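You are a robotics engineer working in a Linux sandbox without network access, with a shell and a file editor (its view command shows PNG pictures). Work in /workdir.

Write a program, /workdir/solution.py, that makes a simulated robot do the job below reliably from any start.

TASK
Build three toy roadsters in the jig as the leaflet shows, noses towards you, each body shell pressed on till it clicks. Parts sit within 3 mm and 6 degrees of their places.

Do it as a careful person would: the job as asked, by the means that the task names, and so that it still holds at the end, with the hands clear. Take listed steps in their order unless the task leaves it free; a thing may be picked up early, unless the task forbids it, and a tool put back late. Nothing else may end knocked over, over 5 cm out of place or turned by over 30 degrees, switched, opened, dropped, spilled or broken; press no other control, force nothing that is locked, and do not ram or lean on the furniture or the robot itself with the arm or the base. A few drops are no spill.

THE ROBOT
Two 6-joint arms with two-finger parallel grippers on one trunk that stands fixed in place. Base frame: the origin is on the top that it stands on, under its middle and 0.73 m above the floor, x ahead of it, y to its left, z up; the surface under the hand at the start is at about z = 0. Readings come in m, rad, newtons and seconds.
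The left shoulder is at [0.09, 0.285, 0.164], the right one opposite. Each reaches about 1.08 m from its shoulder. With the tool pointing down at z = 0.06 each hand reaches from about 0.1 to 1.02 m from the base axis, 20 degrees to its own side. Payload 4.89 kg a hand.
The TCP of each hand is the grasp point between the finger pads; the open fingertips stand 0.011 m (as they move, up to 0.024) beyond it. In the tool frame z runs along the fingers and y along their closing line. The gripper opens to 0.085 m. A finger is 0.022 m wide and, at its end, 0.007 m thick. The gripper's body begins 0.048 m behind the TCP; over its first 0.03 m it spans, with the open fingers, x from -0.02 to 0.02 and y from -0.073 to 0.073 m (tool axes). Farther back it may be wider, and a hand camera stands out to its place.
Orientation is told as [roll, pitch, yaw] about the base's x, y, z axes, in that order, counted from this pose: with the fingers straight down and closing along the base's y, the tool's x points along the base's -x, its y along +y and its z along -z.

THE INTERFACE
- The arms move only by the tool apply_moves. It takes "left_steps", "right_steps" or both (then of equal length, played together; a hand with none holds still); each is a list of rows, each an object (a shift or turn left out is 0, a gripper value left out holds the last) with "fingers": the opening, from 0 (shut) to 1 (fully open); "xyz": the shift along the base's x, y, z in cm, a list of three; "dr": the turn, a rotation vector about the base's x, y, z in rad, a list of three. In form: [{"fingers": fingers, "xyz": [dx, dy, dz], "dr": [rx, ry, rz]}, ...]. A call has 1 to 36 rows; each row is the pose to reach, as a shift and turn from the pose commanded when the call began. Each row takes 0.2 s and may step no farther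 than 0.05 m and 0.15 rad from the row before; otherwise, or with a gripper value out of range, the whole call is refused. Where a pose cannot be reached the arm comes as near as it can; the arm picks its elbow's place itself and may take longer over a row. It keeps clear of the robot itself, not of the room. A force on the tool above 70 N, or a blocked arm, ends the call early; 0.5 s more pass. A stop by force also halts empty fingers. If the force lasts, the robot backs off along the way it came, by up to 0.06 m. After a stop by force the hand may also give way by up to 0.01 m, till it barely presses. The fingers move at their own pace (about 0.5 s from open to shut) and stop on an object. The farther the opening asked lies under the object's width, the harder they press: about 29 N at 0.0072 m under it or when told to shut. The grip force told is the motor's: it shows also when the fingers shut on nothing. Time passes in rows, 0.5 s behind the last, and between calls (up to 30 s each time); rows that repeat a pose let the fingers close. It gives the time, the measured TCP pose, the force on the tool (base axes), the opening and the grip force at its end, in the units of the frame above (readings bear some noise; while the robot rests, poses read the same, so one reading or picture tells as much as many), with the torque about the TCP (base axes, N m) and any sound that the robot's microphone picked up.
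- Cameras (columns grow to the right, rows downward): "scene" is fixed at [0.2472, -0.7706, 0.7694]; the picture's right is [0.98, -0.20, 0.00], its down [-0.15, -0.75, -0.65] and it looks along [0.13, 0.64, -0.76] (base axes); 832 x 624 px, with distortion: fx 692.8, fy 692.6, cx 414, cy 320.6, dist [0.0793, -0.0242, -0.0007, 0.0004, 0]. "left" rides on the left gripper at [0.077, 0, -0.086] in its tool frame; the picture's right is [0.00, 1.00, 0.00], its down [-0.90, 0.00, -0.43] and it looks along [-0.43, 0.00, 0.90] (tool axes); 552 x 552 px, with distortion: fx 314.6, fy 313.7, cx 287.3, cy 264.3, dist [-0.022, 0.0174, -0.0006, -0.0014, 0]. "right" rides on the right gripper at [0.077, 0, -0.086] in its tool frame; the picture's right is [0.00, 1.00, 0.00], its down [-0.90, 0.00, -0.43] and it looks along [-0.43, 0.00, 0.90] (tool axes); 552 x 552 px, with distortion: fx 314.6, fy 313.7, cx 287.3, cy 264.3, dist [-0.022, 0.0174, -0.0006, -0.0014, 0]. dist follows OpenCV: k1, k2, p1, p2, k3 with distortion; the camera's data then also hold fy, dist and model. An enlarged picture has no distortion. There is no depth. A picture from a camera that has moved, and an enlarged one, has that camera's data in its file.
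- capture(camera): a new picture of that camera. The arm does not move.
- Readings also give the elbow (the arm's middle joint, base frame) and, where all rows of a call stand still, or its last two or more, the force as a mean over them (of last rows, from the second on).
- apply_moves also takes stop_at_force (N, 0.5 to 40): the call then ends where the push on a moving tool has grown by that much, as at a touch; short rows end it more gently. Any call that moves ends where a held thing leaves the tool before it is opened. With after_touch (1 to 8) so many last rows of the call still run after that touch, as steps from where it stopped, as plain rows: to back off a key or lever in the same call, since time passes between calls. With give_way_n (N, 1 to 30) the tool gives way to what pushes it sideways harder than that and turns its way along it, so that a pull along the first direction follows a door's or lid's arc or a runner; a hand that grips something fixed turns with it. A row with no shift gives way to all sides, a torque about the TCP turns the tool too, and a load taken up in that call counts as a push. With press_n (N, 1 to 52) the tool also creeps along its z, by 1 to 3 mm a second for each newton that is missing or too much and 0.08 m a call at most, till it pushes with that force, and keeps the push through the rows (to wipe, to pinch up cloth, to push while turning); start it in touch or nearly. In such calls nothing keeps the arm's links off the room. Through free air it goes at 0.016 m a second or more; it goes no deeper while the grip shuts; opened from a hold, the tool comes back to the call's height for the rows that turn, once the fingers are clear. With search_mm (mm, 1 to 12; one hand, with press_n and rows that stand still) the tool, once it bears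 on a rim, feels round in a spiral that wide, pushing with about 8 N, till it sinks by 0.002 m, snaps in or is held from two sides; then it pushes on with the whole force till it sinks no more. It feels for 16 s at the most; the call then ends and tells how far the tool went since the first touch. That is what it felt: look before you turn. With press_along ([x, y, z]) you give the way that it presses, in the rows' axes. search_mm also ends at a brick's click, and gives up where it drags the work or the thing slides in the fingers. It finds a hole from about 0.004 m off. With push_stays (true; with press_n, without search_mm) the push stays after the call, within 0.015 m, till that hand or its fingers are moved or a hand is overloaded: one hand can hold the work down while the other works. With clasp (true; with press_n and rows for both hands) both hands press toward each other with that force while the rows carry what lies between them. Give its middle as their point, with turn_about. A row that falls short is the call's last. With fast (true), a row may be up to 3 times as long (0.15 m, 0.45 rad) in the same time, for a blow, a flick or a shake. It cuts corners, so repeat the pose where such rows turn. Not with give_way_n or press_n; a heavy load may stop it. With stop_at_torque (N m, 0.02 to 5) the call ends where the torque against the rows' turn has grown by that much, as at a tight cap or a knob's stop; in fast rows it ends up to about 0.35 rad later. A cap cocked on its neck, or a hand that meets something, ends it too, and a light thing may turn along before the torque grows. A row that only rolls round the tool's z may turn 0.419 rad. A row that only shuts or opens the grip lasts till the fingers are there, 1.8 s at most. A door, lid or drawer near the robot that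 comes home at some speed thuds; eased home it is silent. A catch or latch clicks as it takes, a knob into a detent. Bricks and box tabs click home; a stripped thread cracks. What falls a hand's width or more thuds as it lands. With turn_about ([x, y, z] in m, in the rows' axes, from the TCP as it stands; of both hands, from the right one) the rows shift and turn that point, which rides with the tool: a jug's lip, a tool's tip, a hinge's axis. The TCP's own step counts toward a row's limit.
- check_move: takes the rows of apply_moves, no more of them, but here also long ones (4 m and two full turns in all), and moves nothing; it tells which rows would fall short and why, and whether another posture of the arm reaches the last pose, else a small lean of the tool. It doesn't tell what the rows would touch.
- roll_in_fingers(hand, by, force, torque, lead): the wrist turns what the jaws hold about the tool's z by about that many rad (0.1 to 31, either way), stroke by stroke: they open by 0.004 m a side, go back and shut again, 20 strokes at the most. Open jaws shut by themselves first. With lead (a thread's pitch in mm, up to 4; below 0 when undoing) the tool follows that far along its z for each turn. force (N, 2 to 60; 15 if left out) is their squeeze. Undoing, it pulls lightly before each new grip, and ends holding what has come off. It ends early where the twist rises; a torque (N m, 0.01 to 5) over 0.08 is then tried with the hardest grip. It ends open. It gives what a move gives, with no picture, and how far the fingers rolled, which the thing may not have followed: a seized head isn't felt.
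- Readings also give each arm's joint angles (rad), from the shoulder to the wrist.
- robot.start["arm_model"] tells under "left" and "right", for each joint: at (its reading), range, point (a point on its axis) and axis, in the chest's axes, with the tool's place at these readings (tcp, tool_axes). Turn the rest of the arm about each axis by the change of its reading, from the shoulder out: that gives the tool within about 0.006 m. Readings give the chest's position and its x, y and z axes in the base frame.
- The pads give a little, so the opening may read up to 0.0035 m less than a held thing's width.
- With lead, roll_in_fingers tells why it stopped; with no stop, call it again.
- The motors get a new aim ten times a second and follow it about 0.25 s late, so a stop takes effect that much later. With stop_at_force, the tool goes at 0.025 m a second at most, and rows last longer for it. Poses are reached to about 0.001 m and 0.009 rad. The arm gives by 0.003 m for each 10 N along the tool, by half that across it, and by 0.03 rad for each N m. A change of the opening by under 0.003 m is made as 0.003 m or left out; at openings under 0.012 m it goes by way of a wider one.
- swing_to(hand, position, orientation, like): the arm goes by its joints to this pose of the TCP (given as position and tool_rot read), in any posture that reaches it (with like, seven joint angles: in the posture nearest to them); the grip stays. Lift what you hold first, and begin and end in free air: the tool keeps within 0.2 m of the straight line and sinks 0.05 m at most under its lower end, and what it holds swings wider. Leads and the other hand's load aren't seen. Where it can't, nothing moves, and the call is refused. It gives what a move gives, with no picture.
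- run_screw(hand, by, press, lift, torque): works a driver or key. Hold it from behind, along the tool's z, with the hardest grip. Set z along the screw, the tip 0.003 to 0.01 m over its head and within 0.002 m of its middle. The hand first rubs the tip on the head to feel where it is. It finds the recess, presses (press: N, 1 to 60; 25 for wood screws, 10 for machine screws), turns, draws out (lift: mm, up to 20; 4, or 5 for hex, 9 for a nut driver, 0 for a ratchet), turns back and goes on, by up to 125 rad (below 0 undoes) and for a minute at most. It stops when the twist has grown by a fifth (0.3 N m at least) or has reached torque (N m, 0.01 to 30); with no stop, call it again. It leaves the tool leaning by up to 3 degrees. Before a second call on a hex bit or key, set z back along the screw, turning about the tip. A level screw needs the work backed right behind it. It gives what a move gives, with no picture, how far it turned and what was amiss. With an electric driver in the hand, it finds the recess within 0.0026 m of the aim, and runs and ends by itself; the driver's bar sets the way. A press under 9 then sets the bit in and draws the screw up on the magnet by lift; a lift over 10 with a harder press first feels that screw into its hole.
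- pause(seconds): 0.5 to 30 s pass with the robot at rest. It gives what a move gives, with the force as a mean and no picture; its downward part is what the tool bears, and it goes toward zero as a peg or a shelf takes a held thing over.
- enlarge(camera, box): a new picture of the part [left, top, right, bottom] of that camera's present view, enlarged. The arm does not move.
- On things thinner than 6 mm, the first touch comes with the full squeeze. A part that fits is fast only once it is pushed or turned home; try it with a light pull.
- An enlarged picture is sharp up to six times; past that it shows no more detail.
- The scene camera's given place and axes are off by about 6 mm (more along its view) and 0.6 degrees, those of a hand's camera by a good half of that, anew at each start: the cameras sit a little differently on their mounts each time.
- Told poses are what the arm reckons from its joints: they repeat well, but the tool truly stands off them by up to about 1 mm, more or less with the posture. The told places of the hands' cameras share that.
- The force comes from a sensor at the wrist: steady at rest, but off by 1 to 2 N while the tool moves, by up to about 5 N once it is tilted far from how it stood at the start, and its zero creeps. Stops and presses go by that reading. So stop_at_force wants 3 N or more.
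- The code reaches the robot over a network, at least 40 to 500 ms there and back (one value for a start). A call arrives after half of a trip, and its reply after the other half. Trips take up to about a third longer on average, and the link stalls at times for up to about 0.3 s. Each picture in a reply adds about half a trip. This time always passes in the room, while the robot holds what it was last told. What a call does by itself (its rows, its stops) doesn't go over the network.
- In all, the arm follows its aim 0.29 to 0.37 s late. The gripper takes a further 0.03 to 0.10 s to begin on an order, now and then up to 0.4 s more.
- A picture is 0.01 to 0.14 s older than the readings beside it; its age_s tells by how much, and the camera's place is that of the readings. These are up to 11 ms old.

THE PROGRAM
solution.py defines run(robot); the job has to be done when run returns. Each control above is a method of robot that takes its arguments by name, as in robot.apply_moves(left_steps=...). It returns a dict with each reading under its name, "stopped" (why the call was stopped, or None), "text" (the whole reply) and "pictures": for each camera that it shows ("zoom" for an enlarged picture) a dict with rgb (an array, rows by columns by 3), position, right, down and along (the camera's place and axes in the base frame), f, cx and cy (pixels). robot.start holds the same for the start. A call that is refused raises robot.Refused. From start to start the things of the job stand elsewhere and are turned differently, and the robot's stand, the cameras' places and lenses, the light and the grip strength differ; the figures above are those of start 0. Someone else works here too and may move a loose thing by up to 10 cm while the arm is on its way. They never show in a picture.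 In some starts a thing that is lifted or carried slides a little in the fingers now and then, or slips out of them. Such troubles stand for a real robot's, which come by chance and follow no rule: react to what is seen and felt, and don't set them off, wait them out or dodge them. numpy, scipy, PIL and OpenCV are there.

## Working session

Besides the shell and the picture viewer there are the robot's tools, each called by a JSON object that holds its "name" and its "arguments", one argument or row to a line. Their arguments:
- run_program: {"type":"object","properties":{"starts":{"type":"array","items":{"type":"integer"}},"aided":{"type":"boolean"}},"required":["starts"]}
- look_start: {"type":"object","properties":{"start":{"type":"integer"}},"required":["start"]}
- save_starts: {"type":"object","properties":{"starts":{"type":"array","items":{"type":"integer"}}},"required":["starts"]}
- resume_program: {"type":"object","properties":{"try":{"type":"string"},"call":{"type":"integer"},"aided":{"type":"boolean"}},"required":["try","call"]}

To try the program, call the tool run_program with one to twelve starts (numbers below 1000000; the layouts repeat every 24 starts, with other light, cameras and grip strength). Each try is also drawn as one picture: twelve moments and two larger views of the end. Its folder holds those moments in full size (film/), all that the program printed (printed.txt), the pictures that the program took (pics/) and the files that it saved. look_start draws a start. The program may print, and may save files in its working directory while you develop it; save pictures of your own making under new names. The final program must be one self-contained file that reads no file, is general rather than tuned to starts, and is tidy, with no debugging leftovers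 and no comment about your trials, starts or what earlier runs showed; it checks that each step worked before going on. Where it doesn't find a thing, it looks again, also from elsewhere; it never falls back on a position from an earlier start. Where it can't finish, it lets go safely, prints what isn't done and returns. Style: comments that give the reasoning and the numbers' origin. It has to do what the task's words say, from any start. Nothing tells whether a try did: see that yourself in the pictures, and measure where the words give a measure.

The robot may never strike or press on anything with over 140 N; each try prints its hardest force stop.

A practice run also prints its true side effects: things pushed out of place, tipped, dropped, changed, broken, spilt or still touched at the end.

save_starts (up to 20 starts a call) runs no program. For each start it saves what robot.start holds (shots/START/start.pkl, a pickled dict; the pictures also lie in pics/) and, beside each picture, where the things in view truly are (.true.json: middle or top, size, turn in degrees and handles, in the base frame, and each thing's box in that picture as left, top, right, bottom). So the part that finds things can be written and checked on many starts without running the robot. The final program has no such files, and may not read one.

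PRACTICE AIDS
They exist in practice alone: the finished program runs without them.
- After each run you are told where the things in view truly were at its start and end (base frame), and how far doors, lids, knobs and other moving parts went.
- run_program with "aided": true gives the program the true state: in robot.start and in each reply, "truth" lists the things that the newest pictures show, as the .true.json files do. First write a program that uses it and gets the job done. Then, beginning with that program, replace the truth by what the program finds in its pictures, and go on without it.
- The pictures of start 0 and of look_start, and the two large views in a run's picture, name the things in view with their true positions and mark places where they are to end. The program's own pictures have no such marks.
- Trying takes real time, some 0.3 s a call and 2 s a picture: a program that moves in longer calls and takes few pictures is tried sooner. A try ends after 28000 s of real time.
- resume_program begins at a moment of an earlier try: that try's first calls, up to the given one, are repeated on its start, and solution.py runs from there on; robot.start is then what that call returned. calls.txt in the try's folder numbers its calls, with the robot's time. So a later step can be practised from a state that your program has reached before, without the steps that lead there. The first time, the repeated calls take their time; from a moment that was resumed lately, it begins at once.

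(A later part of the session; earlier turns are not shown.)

```bash
cd /workdir; wc -l w/src/*; cat w/build.sh; diff -r w/src_028 w/src
```

```text
   11 w/src/00_head.py
  172 w/src/10_geometry.py
  230 w/src/20_models.py
  253 w/src/30_vision.py
  221 w/src/40_arm.py
  189 w/src/50_bench.py
  334 w/src/60_finding.py
  492 w/src/70_handling.py
 1902 total
#!/bin/bash
cd /workdir
if [ "$1" = final ]; then cat w/src/*.py | grep -v '^ *note(' > solution.py; else cat w/src/*.py w/dev.py "$@" > solution.py; fi
python3 -c "import solution" && rm -rf __pycache__
diff -r w/src_028/20_models.py w/src/20_models.py
15d14
< HOUSING = 90        # half the width of an arm's base where it overhangs the table
112,114c111,116
< def housing_shape():
<     """The room that an arm's base takes up above its foot; measured by touch."""
<     return Shape([box(-HOUSING, HOUSING, -HOUSING, HOUSING, 32, 230)], spacing=50)
---
> def collar_shape():
>     """The collar with which an arm's base overhangs the table; measured with check_move.
> 
>     Lobes stand 12 mm out of it. They are left to check_move, so that fingers can pass between them.
>     """
>     return Shape([prism("z", 32, 76, circle(0, 0, 88, 24))], spacing=50)
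173,174c175,176
<     comes down its z. A part on its back is best taken at a slant, to be turned end over end. A snug
<     pinch has a finger in the shell's cockpit, where it can neither lean nor go aside.
---
>     comes down its z. A part on its back is best taken at a slant, to be turned end over end. Where
>     the part itself hems the fingers in, they fit at only one `lean`, and cannot go aside.
177,178c179,180
<     def __init__(self, width, tips, yaw=0, roll=0, snug=False):
<         self.width, self.snug = width * MM, snug
---
>     def __init__(self, width, tips, yaw=0, roll=0, lean=None):
>         self.width, self.lean = width * MM, lean
202a205,209
> def from_either_end(width, x, z):
>     """Pinches on a post or tab, for when only an end of the part juts out from under something."""
>     return [Pinch(width, (end * x, 0, z), yaw=90 - 90 * end, lean=49) for end in (1, -1)]
> 
> 
208c215
<     *[Pinch(20.9, (x, 0, 4.5), yaw=90) for x in (37.4, -37.4)]])
---
>     *[Pinch(20.9, (x, 0, 4.5), yaw=90) for x in (37.4, -37.4)], *from_either_end(6.8, 41, 4)])
215c222,223
<     Pinch(30.3, (1.35, 0, 11), yaw=90), *[Pinch(28, (x, 0, 2)) for x in (18, -18)]])
---
>     Pinch(30.3, (1.35, 0, 11), yaw=90), *[Pinch(28, (x, 0, 2)) for x in (18, -18)],
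>     *from_either_end(14, 31, 3)])
218,219c226,227
<     Pinch(37.6, (37.3, 0, 8), yaw=90, snug=True),
<     *[Pinch(6.1, (2, y, 13), snug=True) for y in (18, -18)],
---
>     Pinch(37.6, (37.3, 0, 8), yaw=90, lean=0),
>     *[Pinch(6.1, (2, y, 13), lean=0) for y in (18, -18)],
diff -r w/src_028/50_bench.py w/src/50_bench.py
63c63
<         self.housings = [Thing(housing_shape(), shift(*arm.base[:2])) for arm in self.arms]
---
>         self.collars = [Thing(collar_shape(), shift(*arm.base[:2])) for arm in self.arms]
109c109
<         distances = [thing.distance(centres) for thing in self.fixtures + self.housings]
---
>         distances = [thing.distance(centres) for thing in self.fixtures + self.collars]
diff -r w/src_028/70_handling.py w/src/70_handling.py
15,19c15,19
<     leans = (0,) if pinch.snug else (0, 10, 20, 30, 42, 57, -12, -25, -40)
<     for flip, lean in itertools.product((0, np.pi), np.multiply(leans, DEG)):
<         # A leaning pad's lower corner, 11 mm from its middle, takes the place of its tip.
<         yield (pinch.frame @ shift(z=11 * MM * abs(np.sin(lean))) @ turn(z=flip) @ turn(y=lean)
<                @ TOOL_DOWN @ shift(z=-tip_reach(pinch.width)))
---
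>     for flip, lean in itertools.product((0, np.pi), (0, 10, 20, 30, 42, 57, -12, -25, -40)):
>         if pinch.lean is None or abs(lean * np.cos(flip) - pinch.lean) < 10:
>             # A leaning pad's lower corner, 11 mm from its middle, takes the place of its tip.
>             yield (pinch.frame @ shift(z=11 * MM * abs(np.sin(lean * DEG))) @ turn(z=flip)
>                    @ turn(y=lean * DEG) @ TOOL_DOWN @ shift(z=-tip_reach(pinch.width)))
39c39
<                 if aside and pinch.snug:
---
>                 if aside and pinch.lean is not None:
149c149
<                 or any(housing.distance(points).min() < 0.012 for housing in bench.housings))
---
>                 or any(collar.distance(points).min() < 0.022 for collar in bench.collars))
158c158
<         for offset in sorted(grid(0.07, 0.07, 0.007), key=np.linalg.norm):
---
>         for offset in sorted(grid(0.09, 0.09, 0.007), key=np.linalg.norm):
```

```bash
cd /workdir; cat w/exp_map.py; cat runs/028_start115/printed.txt; grep -n "" runs/028_start115/calls.txt | sed -n '40,130p' | cut -c1-160
```

```text
import re
def _run(robot):
    robot.start.setdefault('pictures', {})
    for n in ('left', 'right'):
        if n not in robot.start['pictures']:
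            robot.start['pictures'][n] = robot.capture(camera=n)['pictures'][n]
    robot.start.setdefault('arm_model', {'left': {'point': [[.06, .42, 0]]}, 'right': {'point': [[.06, -.42, 0]]}})
    bench = Bench(robot)
    R, L = bench.arms
    print(robot.start['left_joint angles'])
    R.set_gap(0.0); L.set_gap(0.0)
    def probe(A, B, az, z, off=0, lean=85, rs=np.arange(124, 58, -2)):
        az = az * B.side; off = off * B.side
        d = np.array([np.cos(az * DEG), np.sin(az * DEG), 0])
        def pose(r):
            p = tool_pose((*(B.base + d * r * MM)[:2], z * MM), (az + off + 180) * DEG, -lean * DEG)
            if p[:3, 2] @ d > 0: p = tool_pose((*(B.base + d * r * MM)[:2], z * MM), (az + off + 180) * DEG, lean * DEG)
            if p[2, 0] < 0: p = p @ turn(z=np.pi)
            return p @ shift(z=-.0243)
        rows = [tool_pose((.35, 0, .35)), shift(z=.1) @ pose(220), pose(150)] + [pose(r) for r in rs]
        try:
            t = robot.check_move(**A.steps(rows))['text']
        except robot.Refused as e:
            return 'REF'
        m = re.search(r'\(row (\d+): ([^;]*)', t)
        if not m: return 'free'
        if int(m[1]) <= 4: return '-'
        return f"{rs[int(m[1]) - 4]}{'' if 'body' in m[2] else '(' + m[2][-12:] + ')'}"
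    for A in (R, L):
        for B in (L, R):
            for off in (0, 30, -30):
                print(A.name, 'on', B.name, 'off', off, ' '.join(f'{az}:{r}' for az in range(-130, 91, 10) if (r := probe(A, B, az, 55, off)) != '-'))
    print('height', [(z, probe(R, L, -45, z, 0, 90)) for z in (12, 15, 18, 21, 24, 70, 74, 78, 82, 86, 90, 94)])
Trying again: the fingers did not get hold of the chassis as planned.
Stopped: no chassis is to be found within reach.
Not done: the chassis of roadster 3 is not in; the rear wheel axle of roadster 1 is not in; the front wheel axle of roadster 1 is not in; the rear wheel axle of roadster 2 is not in; the front wheel axle of roadster 2 is not in; the rear wheel axle of roadster 3 is not in; the front wheel axle of roadster 3 is not in; the seat tub of roadster 1 is not in; the seat tub of roadster 2 is not in; the seat tub of roadster 3 is not in; the body shell of roadster 1 is not in; the body shell of roadster 2 is not in; the body shell of roadster 3 is not in.
40:40 99.5 s apply_moves
41:41 99.6 s enlarge
42:42 100.1 s check_move
43:43 103.4 s apply_moves
44:44 103.6 s enlarge
45:45 104.1 s check_move
46:46 109.8 s apply_moves
47:47 109.9 s enlarge
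48:48 128.1 s check_move
49:49 130.5 s apply_moves
50:50 130.7 s enlarge
51:51 143.5 s check_move
52:52 147.5 s apply_moves
53:53 147.6 s check_move
54:54 152.7 s apply_moves
55:55 152.8 s enlarge
56:56 154.6 s apply_moves
57:57 157.5 s apply_moves
58:58 159.0 s apply_moves
59:59 159.1 s enlarge
60:60 159.9 s check_move
61:61 164.5 s apply_moves
62:62 164.6 s enlarge
63:63 167.7 s apply_moves
64:64 169.6 s apply_moves
65:65 172.2 s apply_moves
66:66 173.7 s apply_moves
67:67 175.0 s apply_moves
68:68 175.1 s enlarge
69:69 175.9 s check_move
70:70 182.2 s apply_moves
71:71 182.3 s enlarge
72:72 184.0 s apply_moves
73:73 187.1 s apply_moves
74:74 189.0 s apply_moves
75:75 189.1 s enlarge
76:76 189.8 s check_move
77:77 190.9 s apply_moves
78:78 192.2 s apply_moves
79:79 192.4 s check_move
80:80 197.5 s apply_moves
81:81 197.6 s enlarge
82:82 200.6 s apply_moves
83:83 202.8 s apply_moves
84:84 205.2 s apply_moves
85:85 206.8 s apply_moves
86:86 208.1 s apply_moves
87:87 208.2 s enlarge
88:88 208.9 s check_move
89:89 215.0 s apply_moves
90:90 215.1 s enlarge
91:91 216.6 s apply_moves
92:92 219.5 s apply_moves
93:93 221.0 s apply_moves
94:94 222.5 s apply_moves
95:95 223.8 s apply_moves
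96:96 223.9 s check_move
97:97 229.9 s apply_moves
98:98 230.0 s check_move
99:99 233.6 s apply_moves
100:100 233.7 s enlarge
101:101 244.1 s check_move
102:102 245.9 s apply_moves
103:103 246.0 s enlarge
104:104 246.2 s check_move
105:105 248.3 s apply_moves
106:106 248.4 s enlarge
107:107 265.8 s check_move
108:108 269.7 s apply_moves
109:109 270.1 s check_move
110:110 273.6 s apply_moves
111:111 273.7 s enlarge
112:112 295.4 s check_move
113:113 297.8 s apply_moves
114:114 297.9 s enlarge
115:115 310.9 s check_move
116:116 314.9 s apply_moves
117:117 315.0 s check_move
118:118 318.5 s apply_moves
119:119 318.6 s enlarge
120:120 333.9 s check_move
121:121 336.5 s apply_moves
122:122 336.6 s enlarge
123:123 348.1 s check_move
124:124 351.2 s apply_moves
125:125 351.4 s enlarge
126:126 367.5 s check_move
127:127 370.0 s apply_moves
128:128 370.1 s enlarge
129:129 379.9 s check_move
130:130 384.1 s apply_moves
```

```bash
cd /workdir; cat w/src/00_head.py w/src/10_geometry.py w/src/20_models.py
```

```text
"""Build three toy roadsters in the jig, noses towards the robot.

The leaflet's steps are taken in order: three chassis into the nests, six wheel axles into their
slots, three seat tubs, and three body shells, each pressed down until its click is heard.

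Everything is found by fitting edge models to pictures from the hands' cameras, whose mounts are
first calibrated on the jig. Each part is seen from close by before it is gripped, again in the
fingers together with its seat, and once more after it has been let go. A part that has been moved
or has slipped is looked for anew; one that cannot be put in as it lies is first laid down upright.
"""

import collections
import functools
import itertools
import operator

import cv2
import numpy as np
from scipy.optimize import least_squares
from scipy.spatial import ConvexHull
from scipy.spatial.distance import cdist
from scipy.spatial.transform import Rotation

MM = 1e-3
DEG = np.pi / 180


# ---------------------------------------------------------------- poses (4 x 4 matrices)

def shift(x=0.0, y=0.0, z=0.0):
    pose = np.eye(4)
    pose[:3, 3] = x, y, z
    return pose


def turn(x=0.0, y=0.0, z=0.0):
    """A pure rotation, given as a rotation vector."""
    pose = np.eye(4)
    pose[:3, :3] = cv2.Rodrigues(np.array([x, y, z], float))[0]
    return pose


def inverse(pose):
    return np.linalg.inv(pose)


def apply(pose, points):
    return np.asarray(points) @ pose[:3, :3].T + pose[:3, 3]


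def nudge(x):
    """The pose that shifts by x[:3] and turns by x[3:]."""
    return shift(*x[:3]) @ turn(*x[3:])


def rotation_vector(pose):
    return Rotation.from_matrix(pose[:3, :3]).as_rotvec()


def heading(pose):
    """The turn about the vertical, read from the y axis, which a lean about y leaves alone."""
    return np.arctan2(-pose[0, 1], pose[1, 1])


def tilt(pose):
    """The angle between the pose's z axis and the vertical."""
    return np.arccos(np.clip(pose[2, 2], -1, 1))


def wrap(angle):
    return (angle + np.pi) % (2 * np.pi) - np.pi


def unit(vectors):
    return vectors / (np.linalg.norm(vectors, axis=-1, keepdims=True) + 1e-12)


def grid(half_x, half_y, step):
    """Level shifts that cover a rectangle."""
    xs, ys = (np.arange(-n, n + 1) * step for n in (round(half_x / step), round(half_y / step)))
    return np.array([(x, y, 0.0) for x in xs for y in ys])


def turned(pose, angle):
    """The pose, turned about the vertical through its origin."""
    return shift(*pose[:3, 3]) @ turn(z=angle) @ shift(*-pose[:3, 3]) @ pose


# ---------------------------------------------------------------- shapes

def box(x0, x1, y0, y1, z0, z1):
    return prism("z", z0, z1, [(x0, y0), (x1, y0), (x1, y1), (x0, y1)])


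def prism(axis, start, end, profile):
    """A convex profile (in the two other axes) drawn out along an axis."""
    return np.array([np.insert(np.array(profile, float), "xyz".index(axis), level, axis=1)
                     for level in (start, end)])


def circle(a, b, radius, corners=16):
    angles = np.arange(corners) * 2 * np.pi / corners
    return np.stack([a + radius * np.cos(angles), b + radius * np.sin(angles)], axis=1)


def mirrored(axes, *items):
    """The items together with their mirror images along each of the named axes."""
    items = [np.array(item, float) for item in items]
    for axis in axes:
        items += [item * np.where(np.arange(3) == "xyz".index(axis), -1, 1) for item in items]
    return items


class Shape:
    """A thing as points along its edges, and as convex blocks that hide what is behind them.

    It is built from lofts (stacks of rings with equally many corners, mm) and from lines on its
    surface (corners in mm, and the way the surface faces there).
    """

    def __init__(self, lofts, lines=(), spacing=1.5, skin=0.15):
        edges, self.blocks = [], []
        for rings in lofts:
            edges.append(self._edges_of(rings))
            for pair in zip(rings, rings[1:]):
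                planes = ConvexHull(np.concatenate(pair)).equations
                planes = planes[np.unique(planes.round(2), axis=0, return_index=True)[1]]
                # Blocks are a skin smaller than the thing, so they do not hide their own edges.
                self.blocks.append((planes[:, :3], (planes[:, 3] + skin) * MM))
        for corners, facing in lines:
            edges.append([(a, b, facing, (0, 0, 0)) for a, b in zip(corners, corners[1:])])
        edges = np.concatenate(edges)
        a, b = edges[:, 0], edges[:, 1]
        lengths = np.linalg.norm(b - a, axis=1)
        counts = np.ceil(lengths / spacing).astype(int)
        index = np.repeat(np.arange(len(a)), counts)
        share = np.concatenate([(np.arange(n) + 0.5) / n for n in counts if n])[:, None]
        self.points = (a[index] + share * (b - a)[index]) * MM
        self.tangents = unit(b - a)[index]
        self.weights = lengths[index] / counts[index] / spacing
        self.faces = edges[index, 2:]
        self.corners = np.concatenate([rings.reshape(-1, 3) for rings in lofts]) * MM
        self.middle = (self.corners.min(0) + self.corners.max(0)) / 2
        self.radius = np.linalg.norm(self.corners - self.middle, axis=1).max()

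    @staticmethod
    def _edges_of(rings):
        """Each edge of a loft as its two ends and the normals of the two faces that meet there."""
        following = np.roll(rings, -1, axis=1)
        centres = rings.mean(1)
        sides = unit(np.cross(following[1:] - rings[:-1], rings[1:] - following[:-1]))
        sides *= np.sign(np.sum(sides * (rings[:-1] - centres[:-1, None])))
        caps = unit(np.cross(rings, following).sum(1)[[0, -1]])
        caps *= np.sign(np.sum(caps * (centres[[0, -1]] - centres[[1, -2]]), axis=1))[:, None]
        caps = np.broadcast_to(caps[:, None], (2,) + rings.shape[1:])
        bands = np.concatenate([caps[:1], sides, caps[1:]])
        around = np.stack([rings, following, bands[:-1], bands[1:]], axis=2)
        along = np.stack([rings[:-1], rings[1:], sides, np.roll(sides, 1, axis=1)], axis=2)
        return np.concatenate([around.reshape(-1, 4, 3), along.reshape(-1, 4, 3)])

    def hides(self, eye, points):
        """For each point, whether a block lies between it and the eye (in the shape's frame)."""
        hidden = np.zeros(len(points), bool)
        for normals, offsets in self.blocks:
            height = points @ normals.T + offsets
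            rise = normals @ eye + offsets - height + 1e-12
            crossing = -height / rise
            enters = np.where(rise < 0, crossing, 0.0).max(1)
            leaves = np.where(rise > 0, crossing, 1.0).min(1)
            hidden |= np.maximum(enters, 0.0) < np.minimum(leaves, 1.0)
        return hidden

    def outline(self, eye, at_most=5000):
        """The indices of the points that the eye sees on a contour or on a surface line."""
        front = np.einsum("nfk,nk->nf", self.faces, eye - self.points) > 0
        index = np.flatnonzero(front[:, 0] != front[:, 1])
        index = index[::len(index) // at_most + 1]
        return index[~self.hides(eye, self.points[index])]

    def distance(self, points):
        """A lower bound of each point's distance from the shape; below zero inside it."""
        heights = [points @ normals.T + offsets for normals, offsets in self.blocks]
        return np.min([height.max(1) for height in heights], axis=0)


# ---------------------------------------------------------------- the things of the job
# Sizes are in mm, measured on the things. Each frame has x from nose to tail, z up, and its origin
# under the middle (for the axle: in the middle of its rod, which lies along y).

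NEST_PITCH = 88     # from one nest of the jig to the next
BOARD_TOP = 6       # the jig's board
NEST_TOP = 14       # the pedestal that a chassis lies on
FLOOR = 2.8         # the chassis's floor, on which axles and tub lie
AXLE_X = 33         # the axle slots, either side of the middle
WHEEL_RADIUS = 9
ROD_RADIUS = 1.2
RACK_FLOOR = 4      # the bottom of the grooves in the axle rack


def jig_shape():
    def stop(inner, outer):
        lead_in = np.sign(inner)
        return [(inner, BOARD_TOP), (outer, BOARD_TOP), (outer, 15.8), (inner + lead_in, 15.8),
                (inner, 14.5)]

    nest = [box(-49.9, 49.9, -11.8, 11.8, BOARD_TOP, NEST_TOP),
            prism("y", -10, 10, stop(51.6, 57.5)), prism("y", -10, 10, stop(-53.6, -59.5)),
            *mirrored("y", prism("x", -12, 12, stop(18.5, 23)))]
    screws = [prism("z", BOARD_TOP, 7, circle(x, 126.2, 3.8, 12)) for x in (-50.3, 59.9)]
    return Shape([box(-79.3, 69.4, -134.3, 134.3, 0, BOARD_TOP), *mirrored("y", *screws),
                  *[block + [0, k * NEST_PITCH, 0] for k in (-1, 0, 1) for block in nest]],
                 spacing=2.5)


def chassis_shape():
    plate = [(50.9, 14.7), (-43.2, 14.7), (-50.9, 8.8),
             (-50.9, -8.8), (-43.2, -14.7), (50.9, -14.7)]
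    rib = [(1.8, FLOOR), (6, FLOOR), (6, 9.8), (5.2, 10.8), (3.4, 10.8), (1.8, 8.8)]
    ribs = [prism("y", -12.9, 12.9, [(AXLE_X + side * x, z) for x, z in rib]) for side in (-1, 1)]
    post = prism("z", FLOOR, 13.6, circle(44.5, 0, 3.4, 12))
    sill = box(-21.9, 21.9, 14.8, 18, 0, 9.7)
    bumper = box(-52.3, -50.4, -6.6, 6.6, FLOOR, 4.8)
    return Shape([prism("z", 0, FLOOR, plate), *mirrored("x", *ribs, post), *mirrored("y", sill),
                  bumper])


def axle_shape():
    tyre = (15.9, 8.2), (16.85, WHEEL_RADIUS), (22.1, WHEEL_RADIUS), (22.9, 8.15)
    wheel = [np.insert(circle(0, 0, radius, 20), 1, y, axis=1) for y, radius in tyre]
    return Shape([*mirrored("y", wheel), prism("y", -15.9, 15.9, circle(0, 0, ROD_RADIUS, 8))])


def tub_shape():
    tab = box(24.4, 38.5, -7, 7, 8.1, 9.6)
    backrest = box(12.1, 16.1, 1.7, 12, 17.7, 25.1)
    dashboard = box(-13.4, -9.8, -12.7, 12.7, 17.7, 20.1)
    return Shape([box(-26.3, 26.3, -14, 14, 0, 8.4), box(-13.8, 16.5, -13.5, 13.5, 8.4, 17.7),
                  *mirrored("x", tab), *mirrored("y", backrest), dashboard])


@functools.cache
def shell_shape(squeeze=1.0):
    """The hollow shell gives in a grip: all of it narrows, by the factor `squeeze`."""
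    stations = [  # x, half width, height
        (-56.65, 15.25, 13.8), (-53.85, 17.45, 14.95), (-50.35, 19.4, 16.55), (-43, 21.95, 18.1),
        (-33, 22.25, 19.5), (-18, 21.35, 20.45), (0, 20.95, 20.4), (18, 21.45, 20.8),
        (33, 22.25, 21.5), (46, 21.9, 20.35), (54.15, 20, 18.85), (56.05, 15.9, 16.1)]
    half = [(1.02, 0), (1, 0.44), (0.97, 0.85), (0.94, 0.92), (0.45, 0.998)]
    section = half + [(0, 1)] + [(-y, z) for y, z in reversed(half)]
    body = np.array([[(x, width * y, height * z) for y, z in section]
                     for x, width, height in stations])
    screen = prism("y", -15.8, 15.8,
                   [(-19.85, 20.3), (-18.35, 20.3), (-15.15, 28.5), (-16.65, 28.2)])
    stripe = [(-56.5, 0, 14.25), (-56.5, 3.05, 14.25), (-50.35, 3.05, 16.9), (-43, 3.05, 18.45),
              (-33, 3.05, 19.8), (-21, 3.05, 20.6)]
    cockpit = [(-15, 14.9, 20.2), (18.45, 14.9, 20.7), (18.45, 0, 21.1)]
    arch = [(x, 22.45, z) for x, z in circle(AXLE_X, 2.15, 10.5)[:9]]
    lines = [(line, (0, 0, 1)) for line in mirrored("y", stripe, cockpit)]
    lines += [(line, (0, np.sign(line[0, 1]), 0)) for line in mirrored("xy", arch)]
    scale = (1, squeeze, 1)
    return Shape([body * scale, screen * scale], [(line * scale, facing) for line, facing in lines],
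                 skin=0.5)


def leaflet_shape(margin=0.0):
    """An A3 card that leans back on a prop; the origin is the middle of its front edge.

    White card is faint on a grey table, so the outlines of the pictures printed on it count too.
    They are given across the card and up its slope.
    """
    prints = [[(-57, 29), (-194, 29), (-194, 107), (-57, 107), (-57, 29)],
              [(66, 105), (94, 70), (-17, 36), (-43, 77)], [(198, 52), (124, 30), (106, 59)]]
    prints += [[(y, 189), (y - 72, 168), (y - 90, 195)] for y in (95, -4, -103)]
    prints += [[(y, 45), (y, 100), (y - 22.5, 100), (y - 22.5, 45)] for y in (-70, -114.5, -159.5)]
    slope = unit(np.array([137, 0, 264]))
    facing = np.cross(slope, (0, 1, 0))
    lines = [([up * slope + (0, y, 0) for y, up in line], facing) for line in prints]
    return Shape([prism("y", -210, 210, [(0, 0), (193, 0), (137, 264)])], lines, spacing=5,
                 skin=0.15 - margin)


def stand_shape():
    """The foot, the clamp and the mast that stand between the two arms, with a little to spare."""
    return Shape([prism("z", 0, 60, circle(0, 0, 60, 12)), box(-130, 65, -35, 35, 0, 120),
                  box(-250, 10, -25, 25, 0, 800)], spacing=50)


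def pedestal_shape():
    """The column that an arm turns on."""
    return Shape([prism("z", 0, 25, circle(0, 0, 78)), prism("z", 0, 230, circle(0, 0, 64))],
                 spacing=50)


def collar_shape():
    """The collar with which an arm's base overhangs the table; measured with check_move.

    Lobes stand 12 mm out of it. They are left to check_move, so that fingers can pass between them.
    """
    return Shape([prism("z", 32, 76, circle(0, 0, 88, 24))], spacing=50)


def tip_reach(gap):
    """How far the fingertips stand beyond the TCP; measured by touching the table at these gaps."""
    gaps, reaches = (0, 28, 36, 46, 60, 70, 85), (24.3, 23.8, 23.3, 21.8, 19, 16.2, 11.2)
    return np.interp(gap / MM, gaps, reaches) * MM


@functools.cache
def hand_shape(gap_mm):
    """Pads, finger links and palm in the tool frame, at an opening in whole mm."""
    y, tip = gap_mm / 2, tip_reach(gap_mm * MM) / MM
    pad = box(-11, 11, y, y + 7.5, tip - 38, tip)
    bracket = prism("x", -9, 9, [(y + 7, tip - 12), (y + 12, tip - 18), (y + 16, tip - 38),
                                 (y + 7, tip - 38)])
    links = prism("x", -20, 20, [(y + 2, tip - 38), (y + 18, tip - 38), (y + 34, tip - 58),
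                                 (max(y + 30, 66), -80), (2, -80), (2, -52)])
    return Shape(mirrored("y", pad, bracket, links), spacing=4, skin=-0.8)


class Thing:
    """A shape at a pose in the base frame; a part of a roadster also has its kind."""

    def __init__(self, shape, pose, kind=None):
        self.shape, self.pose, self.kind = shape, pose, kind
        self.merit = 0.0    # how well it matched the picture that it was found in

    @property
    def middle(self):
        return apply(self.pose, self.shape.middle)

    @property
    def corners(self):
        return apply(self.pose, self.shape.corners)

    @property
    def bottom(self):
        return self.corners[:, 2].min()

    @property
    def points(self):
        return apply(self.pose, self.shape.points[::3])

    def at(self, pose):
        return Thing(self.shape, pose, self.kind)

    def distance(self, points):
        return self.shape.distance(apply(inverse(self.pose), points))

    def hides(self, eye, points):
        back = inverse(self.pose)
        return self.shape.hides(apply(back, eye), apply(back, points))


class Pinch:
    """Where a part can be gripped, given in mm and degrees.

    The frame's origin is the point that the fingertips reach, its y the closing line, and the hand
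    comes down its z. A part on its back is best taken at a slant, to be turned end over end. Where
    the part itself hems the fingers in, they fit at only one `lean`, and cannot go aside.
    """

    def __init__(self, width, tips, yaw=0, roll=0, lean=None):
        self.width, self.lean = width * MM, lean
        self.slant = 58 * DEG if roll == 180 else 0.0
        self.frame = shift(*np.multiply(tips, MM)) @ turn(z=yaw * DEG) @ turn(x=roll * DEG)


class Kind:
    """A kind of part, and how it is gripped and put in. Lengths are given in mm."""

    def __init__(self, name, shape, seats, entry, bears, pinches):
        self.name, self.shape = name, shape
        # A chassis has its seat in the nest; all other seats are on the chassis.
        self.seats = [shift(x * MM, 0, z * MM) for x, z in seats]
        self.entry = entry * MM     # from this far above its seat, it still touches nothing
        self.bears = bears * MM     # if it bears higher above its seat than this, it is on a rim
        # The first is for putting it in. The others get it out of a tight place, or right it.
        self.pinches = pinches

    def at(self, pose):
        return Thing(self.shape, pose, self)


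def from_either_side(width, x, y, z):
    return [Pinch(width, (x, side * y, z), roll=-90 * side) for side in (1, -1)]


def from_either_end(width, x, z):
    """Pinches on a post or tab, for when only an end of the part juts out from under something."""
    return [Pinch(width, (end * x, 0, z), yaw=90 - 90 * end, lean=49) for end in (1, -1)]


JIG, LEAFLET = jig_shape(), leaflet_shape()
# In the first pinch the tips stay over 1 mm clear of what stands beside the part: the jig's side
# stops (chassis), the ridges of the rack (axle), the chassis's sills (tub).
CHASSIS = Kind("chassis", chassis_shape(), [(0, NEST_TOP)], entry=5, bears=1, pinches=[
    Pinch(36, (0, 0, 3.2)), Pinch(36, (0, 0, 8), roll=180), *from_either_side(10, 0, 6, 5),
    *[Pinch(20.9, (x, 0, 4.5), yaw=90) for x in (37.4, -37.4)], *from_either_end(6.8, 41, 4)])
AXLE = Kind("wheel axle", axle_shape(), [(x, FLOOR + ROD_RADIUS) for x in (AXLE_X, -AXLE_X)],
            entry=11, bears=4, pinches=[
    Pinch(45.8, (0, 0, -4.5)), *from_either_side(18, 0, 13, 0),
    *[Pinch(18, (0, y, -4), yaw=90) for y in (19.4, -19.4)]])
TUB = Kind("seat tub", tub_shape(), [(0, FLOOR)], entry=11, bears=2, pinches=[
    Pinch(27, (0, 0, 9)), Pinch(28, (0, 0, 9), roll=180), *from_either_side(25.4, 8, 3, 12.6),
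    Pinch(30.3, (1.35, 0, 11), yaw=90), *[Pinch(28, (x, 0, 2)) for x in (18, -18)],
    *from_either_end(14, 31, 3)])
SHELL = Kind("body shell", shell_shape(), [(0, 2)], entry=29, bears=3.5, pinches=[
    Pinch(43.6, (0, 0, 4)), Pinch(43.6, (0, 0, 13), roll=180), *from_either_side(20.3, 2, 10, 10.2),
    Pinch(37.6, (37.3, 0, 8), yaw=90, lean=0),
    *[Pinch(6.1, (2, y, 13), lean=0) for y in (18, -18)],
    *[Pinch(3, (0, y, 10), roll=180) for y in (20, -20)],
    *[Pinch(44.5, (x, 0, 4)) for x in (38, -38)]])
KINDS = CHASSIS, AXLE, TUB, SHELL   # in the leaflet's order
```

```bash
cd /workdir; cat w/src/40_arm.py w/src/50_bench.py
```

```text
# ---------------------------------------------------------------- the arms

TOOL_DOWN = np.diag([-1.0, 1.0, -1.0, 1.0])
WIDE_OPEN = 0.085
# Link lengths from robot.start["arm_model"]: upper arm, forearm, the wrist's offset to the side and
# ahead, and wrist to TCP; then the last joint's range, less 0.1 rad.
UPPER_ARM, FOREARM, WRIST_ASIDE, WRIST_AHEAD, TOOL_LENGTH = 0.425, 0.392, 0.134, 0.1, 0.242
ROLL_LIMIT = 2.95
WRIST_RADIUS, SHOULDER_RADIUS = 0.06, 0.085     # check_move keeps their middles 0.14 apart
# Balls (x, y, z, radius in the tool frame) round palm, camera and wrist; then the knuckles.
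BODY_BALLS = np.array([(0, 0, -0.11, 0.045), (0.08, 0, -0.098, 0.035), (0, 0, -0.17, 0.05),
                       (0, 0, -TOOL_LENGTH, WRIST_RADIUS)])
HAND_BALLS = np.array([*BODY_BALLS, (0, 0.047, -0.055, 0.026), (0, -0.047, -0.055, 0.026)])
ROW_SHIFT, ROW_TURN, ROWS_PER_CALL = 0.045, 0.14, 36    # just inside the limits of apply_moves
CARRY_SHIFT = 0.025     # a part is carried at 0.125 m/s

Posture = collections.namedtuple("Posture", "yaw balls shoulder")


class Trouble(Exception):
    """A step did not work, but may do so another time."""


class Impasse(Exception):
    """The job cannot go on."""


def tool_pose(position, yaw=0.0, lean=0.0):
    """Fingers down, turned by yaw and leant about their closing line; lean > 0 lifts the camera."""
    return shift(*position) @ turn(z=yaw) @ turn(y=lean) @ TOOL_DOWN


def backed(pose, distance):
    """The tool, drawn as nearly upward as it can go without a pad nearing what it straddles."""
    closing = pose[:3, 1]
    return shift(*distance * unit((0, 0, 1) - closing[2] * closing)) @ pose


def difference(pose, origin):
    """The shift and the rotation vector, in base axes, that lead from origin to pose."""
    return np.concatenate([pose[:3, 3] - origin[:3, 3], rotation_vector(pose @ inverse(origin))])


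def displaced(pose, change):
    """The inverse of `difference`."""
    return shift(*pose[:3, 3] + change[:3]) @ turn(*change[3:]) @ shift(*-pose[:3, 3]) @ pose


class Arm:
    """One arm with its gripper and camera."""

    def __init__(self, robot, name):
        self.robot, self.name = robot, name
        first_joint = robot.start["arm_model"][name]["point"][0]
        self.base = np.add(robot.start["chest position"], first_joint)
        self.side = np.sign(self.base[1])
        self.read(robot.start)
        self.aim = self.pose
        self.trail = []     # the stops on its last way across the table
        self.load = None    # the part in the fingers, with its pose in the tool frame
        self.width = 0.0    # of the load, where it is gripped
        self.clicks = 0     # how many have been heard
        self.lens = robot.start["pictures"][name]
        # The told mount looks 25.5 degrees inwards; the true one is found by `calibrate`.
        self.told_mount = shift(0.077, 0, -0.086) @ turn(y=-25.5 * DEG) @ turn(z=90 * DEG)
        self.mount = self.told_mount
        # Folded beside the stand, with the shoulder turned away from the parts.
        self.rest = tool_pose((-0.05, 0.2 * self.side, 0.38), -1.5 * self.side)

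    def read(self, reply):
        self.reply = reply
        self.pose = shift(*reply[self.name + "_position"])
        self.pose[:3, :3] = Rotation.from_euler("xyz", reply[self.name + "_tool_rot"]).as_matrix()
        self.pose = self.pose @ TOOL_DOWN
        self.gap = reply[self.name + "_finger_gap"]

    @property
    def resting(self):
        return np.allclose(self.pose, self.rest, atol=0.03)

    def carried(self, pose):
        """The load in the base frame, with the tool at that pose."""
        return self.load.at(pose @ self.load.pose)

    def posture(self, pose):
        """The arm at a tool pose, elbow up, or None if out of reach.

        Gives the hand's yaw as the joints wind it, balls round hand and wrist, and the shoulder.
        """
        down = pose[:3, 2]
        wrist = pose[:3, 3] - TOOL_LENGTH * down - self.base
        radius = np.hypot(*wrist[:2])
        if radius < WRIST_ASIDE + 0.02:
            return None
        swing = np.arctan2(wrist[1], wrist[0]) + self.side * np.arcsin(WRIST_ASIDE / radius)
        across = np.array([-np.sin(swing), np.cos(swing), 0.0])
        ahead = unit(np.cross(down, across))
        roll = np.arctan2(np.cross(ahead, pose[:3, 0]) @ down, -ahead @ pose[:3, 0])
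        shoulder = -self.side * WRIST_ASIDE * across
        joint = wrist - WRIST_AHEAD * ahead
        stretch = np.linalg.norm(joint - shoulder)
        if abs(roll) > ROLL_LIMIT or stretch > UPPER_ARM + FOREARM - 0.008:
            return None
        balls = np.vstack([np.column_stack([apply(pose, HAND_BALLS[:, :3]), HAND_BALLS[:, 3]]),
                           (*self.base + joint, WRIST_RADIUS),
                           (*self.base + joint - shoulder, WRIST_RADIUS)])
        yaw = swing + roll + wrap(heading(pose) - swing - roll)
        return Posture(yaw, balls, self.base + shoulder)

    def line(self, start, end, pace=ROW_SHIFT):
        """Rows along a straight line, turning the way round that the last joint allows."""
        ends = [self.posture(pose) for pose in (start, end)]
        yaws = [heading(start), heading(start) + wrap(heading(end) - heading(start))]
        if all(ends):
            yaws = [posture.yaw for posture in ends]
        a, b = (np.array([*pose[:3, 3], yaw, *rotation_vector(turn(z=-yaw) @ pose @ TOOL_DOWN)])
                for pose, yaw in zip((start, end), yaws))
        length, angle = np.linalg.norm((b - a)[:3]), np.linalg.norm((b - a)[3:])
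        rows = int(max(length / pace, angle / ROW_TURN)) + 1
        return [shift(*x[:3]) @ turn(z=x[3]) @ turn(*x[4:]) @ TOOL_DOWN
                for x in np.linspace(a, b, rows + 1)[1:]]

    def way(self, *stops, pace=None):
        """Rows through the stops; each is held for a row, lest the lagging arm cut the corner."""
        pace = pace or (CARRY_SHIFT if self.load else ROW_SHIFT)
        rows, start = [], self.aim
        for stop in stops:
            if stop is stops[-1] or not np.allclose(stop, start, atol=1e-3):
                rows += self.line(start, stop, pace) + [stop]
                start = stop
        return rows

    def steps(self, poses, gap=None):
        changes = [difference(pose, self.aim) for pose in poses]
        for before, change in zip(changes, changes[1:]):
            # Past half a turn a rotation vector flips over, which would read as a jump.
            if np.linalg.norm(change[3:] - before[3:]) > np.pi:
                change[3:] -= 2 * np.pi * unit(change[3:])
        fingers = {} if gap is None else {"fingers": float(np.clip(gap / WIDE_OPEN, 0.0, 1.0))}
        rows = [{"xyz": (100 * change[:3]).tolist(), "dr": change[3:].tolist(), **fingers}
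                for change in changes]
        return {self.name + "_steps": rows}

    def reaches(self, poses):
        """Whether the robot itself finds that it can follow these rows."""
        picked = poses[::-1][::len(poses) // ROWS_PER_CALL + 1][::-1]
        try:
            return "fall short" not in self.robot.check_move(**self.steps(picked))["text"]
        except self.robot.Refused:
            return False

    def follow(self, poses, gap=None, **options):
        """Play the rows; gives why they were stopped, or None."""
        for first in range(0, len(poses), ROWS_PER_CALL):
            rows = poses[first:first + ROWS_PER_CALL]
            try:
                self.read(self.robot.apply_moves(**self.steps(rows, gap), **options))
            except self.robot.Refused as refusal:
                raise Trouble(f"a move was refused: {refusal}") from refusal
            # Rows count from the commanded pose, which is not told. The arm settles within 0.5 mm
            # and 0.005 rad of it, so only a greater miss shows that the command itself has changed.
            miss = difference(self.pose, rows[-1])
            changed = np.abs(miss) > [0.8 * MM] * 3 + [0.01] * 3
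            self.aim = displaced(rows[-1], np.where(changed, miss, 0.2 * miss))
            note("stop", None, [], self.name, self.reply["stopped"], self.gap / MM, six(self.pose @ TOOL_DOWN)) if self.reply["stopped"] and "as much as was asked" not in self.reply["stopped"] else 0
            note("heard", None, [], self.reply["heard"]) if self.reply.get("heard") else 0
            self.clicks += "snap" in str(self.reply.get("heard"))
            if self.load and ("left the tool" in str(self.reply["stopped"]) or not self.holds):
                lost, self.load = self.load, None
                raise Trouble(f"the {lost.kind.name} slipped out of the fingers")
            if self.reply["stopped"]:
                break
        return self.reply["stopped"]

    def move(self, *stops, gap=None):
        if self.follow(self.way(*stops), gap):
            raise Trouble(f"the {self.name} arm was {self.reply['stopped']}")

    def feel(self, goal, force, pace=2 * MM):
        """Go slowly to the goal; gives whether a touch of that force ended the move."""
        return bool(self.follow(self.way(goal, pace=pace), stop_at_force=force))

    def set_gap(self, gap):
        self.follow([self.aim] * 3, gap)

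    @property
    def holds(self):
        """The pads give by up to 3.5 mm; empty fingers go on to the opening asked for."""
        return -5 * MM < self.gap - self.width < 3 * MM

    def grip(self, width):
        """The fingers press their hardest from 7.2 mm under a thing's width."""
        self.width = width
        self.set_gap(width - 8 * MM)

    def release(self, gap=None):
        """Let go and back away. Opening by 8 mm is enough, and too little to touch a neighbour."""
        self.load = None
        self.set_gap(gap or max(self.width, self.gap) + 8 * MM)
        self.move(backed(self.aim, 0.05))

    def look(self, points=None):
        """A view of the whole picture, or one that is enlarged to just hold the points."""
        size = self.lens["rgb"].shape[0]
        box = [0, 0, size, size]
        if points is not None:
            seen = apply(inverse(self.pose @ self.mount), points)
            pixels = self.lens["f"] * seen[:, :2] / np.maximum(seen[:, 2:], 0.02)
            pixels = np.clip(pixels + (self.lens["cx"], self.lens["cy"]), 0, size)
            # A sixth of the picture is the smallest box that still gains detail.
            side = int(np.clip(np.ptp(pixels, axis=0).max() + 20, size / 6, size))
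            corner = np.clip((pixels.min(0) + pixels.max(0) - side) / 2, 0, size - side).astype(int)
            box = [*corner.tolist(), *(corner + side).tolist()]
        picture = self.robot.enlarge(camera=self.name, box=box)["pictures"]["zoom"]
        # The camera's axes are told with more digits than the tool's angles.
        axes = np.column_stack([picture["right"], picture["down"], picture["along"]])
        tool = self.pose.copy()
        tool[:3, :3] = Rotation.from_matrix(axes @ self.told_mount[:3, :3].T).as_matrix()
        return View(picture, Thing(hand_shape(round(self.gap / MM)), tool), self.mount)


# ---------------------------------------------------------------- getting about

OVER_PARTS = 0.056  # 12 mm over the windscreen of a finished roadster, the tallest thing but one
OVER_ALL = 0.33     # a TCP height at which the fingertips clear the leaflet, the tallest thing
WALL = 0.68         # the window sill behind the table begins at x = 0.70
FROM_ABOVE = (15, 30, 0, -15)   # leans in degrees; at 15, a hand's camera looks straight down
MIDDLE = np.array([0.29, 0.0, 0.0])     # of the stretch of table that both arms reach well


def raised(pose, height):
    """The pose, lifted to that height if it is lower."""
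    return shift(z=max(height - pose[2, 3], 0.0)) @ pose


def finger_room(pose, gap, things):
    """How far fingers, palm and camera are from the table and the things."""
    points = apply(pose, hand_shape(round(gap / MM)).points)
    centres, radii = apply(pose, BODY_BALLS[:, :3]), BODY_BALLS[:, 3]
    things = [thing for thing in things if np.linalg.norm(thing.middle - pose[:3, 3]) < 0.25]
    return min([points[:, 2].min(), (centres[:, 2] - radii).min()]
               + [thing.distance(points).min() for thing in things]
               + [(cdist(thing.points, centres) - radii).min() for thing in things])


def clear_of_parts(arm, pose):
    """The pose, lifted if need be till the hand, open or shut, and its load pass over all parts."""
    lowest = [finger_room(pose, gap, []) for gap in (0, WIDE_OPEN)]
    if arm.load:
        lowest.append(arm.carried(pose).bottom)
    return shift(z=max(OVER_PARTS - min(lowest), 0.0)) @ pose


class Slot:
    """The place of one part: a seat on the part in another slot, which for a chassis is the jig."""

    def __init__(self, kind=None, base=None, seat=None, nest=None):
        self.kind, self.base, self.seat, self.nest = kind, base, seat, nest
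        self.part = None
        self.fault = None   # what is amiss with a part that is in
        self.attempts = 0
        self.searched = 0   # the number of places searched since a part for it was last in hand
        self.tried = []     # the tool's poses in the grips that have been tried for it

    def __str__(self):
        end = ("front ", "", "rear ")[int(np.sign(self.seat[0, 3])) + 1]
        return f"{end}{self.kind.name} of roadster {self.nest + 1}"

    @property
    def pose(self):
        return self.base.part.pose @ self.seat


class Bench:
    """What is known to stand on the table, and the arms' ways over it. One arm works at a time."""

    def __init__(self, robot):
        self.arms = [Arm(robot, name) for name in ("right", "left")]
        self.at_work = self.arms[0]
        self.fixtures = [Thing(stand_shape(), np.eye(4))]
        self.fixtures += [Thing(pedestal_shape(), shift(*arm.base[:2])) for arm in self.arms]
        self.collars = [Thing(collar_shape(), shift(*arm.base[:2])) for arm in self.arms]
        self.loose = []
        self.rack = []      # the axles as they lay at first
        self.unseen = []    # places where something went wrong and that are yet to be looked at
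        self.jig_seen_by = {}   # each arm's reckoning has errors of its own
        self.root = Slot()
        self.slots = [Slot(CHASSIS, self.root, shift(y=(nest - 1) * NEST_PITCH * MM) @ seat, nest)
                      for nest in range(3) for seat in CHASSIS.seats]
        self.slots += [Slot(kind, base, seat, base.nest)
                       for kind in KINDS[1:] for base in self.slots for seat in kind.seats]

    @property
    def jig(self):
        return self.root.part

    @property
    def assembly(self):
        """The jig, then the parts that are in it."""
        return [slot.part for slot in (self.root, *self.slots) if slot.part]

    @property
    def wanted(self):
        """How many parts of each kind are not yet in the jig."""
        return collections.Counter(slot.kind for slot in self.slots if not slot.part)

    def roadster(self, nest):
        return [slot.part for slot in self.slots if slot.part and slot.nest == nest]

    def around(self, part):
        """The other things that are near enough to hide some of the part from a hand above it."""
        return [thing for thing in self.loose + self.assembly + self.fixtures if thing is not part
                and np.linalg.norm(thing.middle - part.middle) < thing.shape.radius + 0.08]

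    def nearest_first(self, point):
        return sorted(self.arms, key=lambda arm: np.linalg.norm(arm.base - point))

    def room(self, arm, pose, gap):
        """How far each piece of hand, wrist and load is from the tall things and the shoulder."""
        posture = arm.posture(pose)
        if posture is None:
            return np.array([-1.0])
        pads = apply(pose, mirrored("y", (0, gap / 2, tip_reach(gap) - 0.012)))
        balls = np.vstack([posture.balls, np.insert(pads, 3, 0.017, axis=1)])
        if arm.load:
            balls = np.vstack([balls, np.insert(arm.carried(pose).corners, 3, 0.012, axis=1)])
        centres, radii = balls[:, :3], balls[:, 3]
        distances = [thing.distance(centres) for thing in self.fixtures + self.collars]
        distances.append(np.linalg.norm(centres - posture.shoulder, axis=1) - SHOULDER_RADIUS)
        distances.append(WALL - centres[:, 0])
        # The wrist's joints are drums, whose rims stand up to 0.025 out of their balls.
        distances.append(np.where(radii < WRIST_RADIUS, np.inf, centres[:, 2] - OVER_PARTS - 0.025))
        return np.min(distances, axis=0) - radii

    def routes(self, arm, start, goal, height, gap):
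        """Lists of stops that lead up, across and down to the goal in free air; shortest first."""
        def rows_through(stops):
            return [row for a, b in zip(stops, stops[1:]) for row in arm.line(a, b)]

        height = max(height, *(clear_of_parts(arm, shift(z=-pose[2, 3]) @ pose)[2, 3]
                               for pose in (start, goal)))
        # What is too near to something at the outset must at least come no nearer.
        least = np.minimum(self.room(arm, start, gap), 0.0) - MM
        # Over the jig, or just beyond it, there is room to turn the hand.
        hubs = MIDDLE + [(0, 0.1 * arm.side, 0), (0.1, 0.05, 0)]
        for (x, y, _), level in itertools.product(hubs, (height, height + 0.1, OVER_ALL)):
            up, over = raised(start, level), raised(goal, level)
            direct = arm.line(up, over)
            hub = np.array([x, y, max(up[2, 3], over[2, 3])])
            before, halfway, after = (shift(*hub - pose[:3, 3]) @ pose
                                      for pose in (up, direct[len(direct) // 2], over))
            for via in ([], [halfway], [before, after], [tool_pose(hub)]):
                across = [up, *via, over]
                # A load that is tipped on the way may hang lower than it does at either end.
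                sag = max((clear_of_parts(arm, row) - row)[2, 3] for row in rows_through(across))
                stops = [shift(z=sag) @ stop for stop in across] + [goal]
                if all((self.room(arm, row, gap) >= least).all()
                       for row in rows_through([start] + stops)):
                    yield stops

    def make_way(self, arm):
        """Fold the other arm away."""
        for other in self.arms:
            if other is not arm:
                self.park(other)
        self.at_work = arm

    def park(self, arm):
        """Fold an arm away; out of a tight corner, it first goes back the way it came."""
        while not (arm.resting or self.go(arm, arm.rest)):
            if not arm.trail:
                raise Trouble(f"the {arm.name} arm finds no way to its rest")
            stop = arm.trail.pop()
            arm.move(raised(arm.aim, stop[2, 3]), stop)

    def go(self, arm, goal, height=0.0, gap=None, onward=()):
        """Take the hand to the goal, crossing at that height or more; gives whether there is a way.

        It does not set out unless it could go on from there to the `onward` poses.
        """
        if self.room(arm, goal, gap or arm.gap).min() < 0:
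            return False
        for stops in itertools.islice(self.routes(arm, arm.aim, goal, height, gap or arm.gap), 5):
            if arm.reaches(arm.way(*stops, *onward)):
                arm.trail = []
                arm.move(*stops, gap=gap)
                arm.trail = stops[:-2]
                return True
        return False

    def face(self, arm, point, distance, leans=FROM_ABOVE, yaws=(0, 45, -45, 90, -90)):
        """Aim the arm's camera at the point; gives whether any of these turns and leans can."""
        for yaw, lean in itertools.product(yaws, leans):
            pose = tool_pose((0, 0, 0), -arm.side * yaw * DEG, lean * DEG)
            # The middle of what the fingers leave free lies 12 degrees above the optical axis.
            target = apply(pose @ arm.mount @ turn(x=12 * DEG), (0, 0, distance))
            pose = shift(*point - target) @ pose
            if self.room(arm, pose, WIDE_OPEN).min() > 0.01 and self.go(arm, pose, gap=WIDE_OPEN):
                return True
        return False

    def view_of(self, place, distance=0.32, leans=FROM_ABOVE):
        """A whole picture of a place, or None. From 0.32 m it shows 0.5 by 0.3 m at 1 px per mm."""
        for arm in self.nearest_first(place):
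            self.make_way(arm)
            if self.face(arm, place, distance, leans):
                return arm.look()
        return None
```

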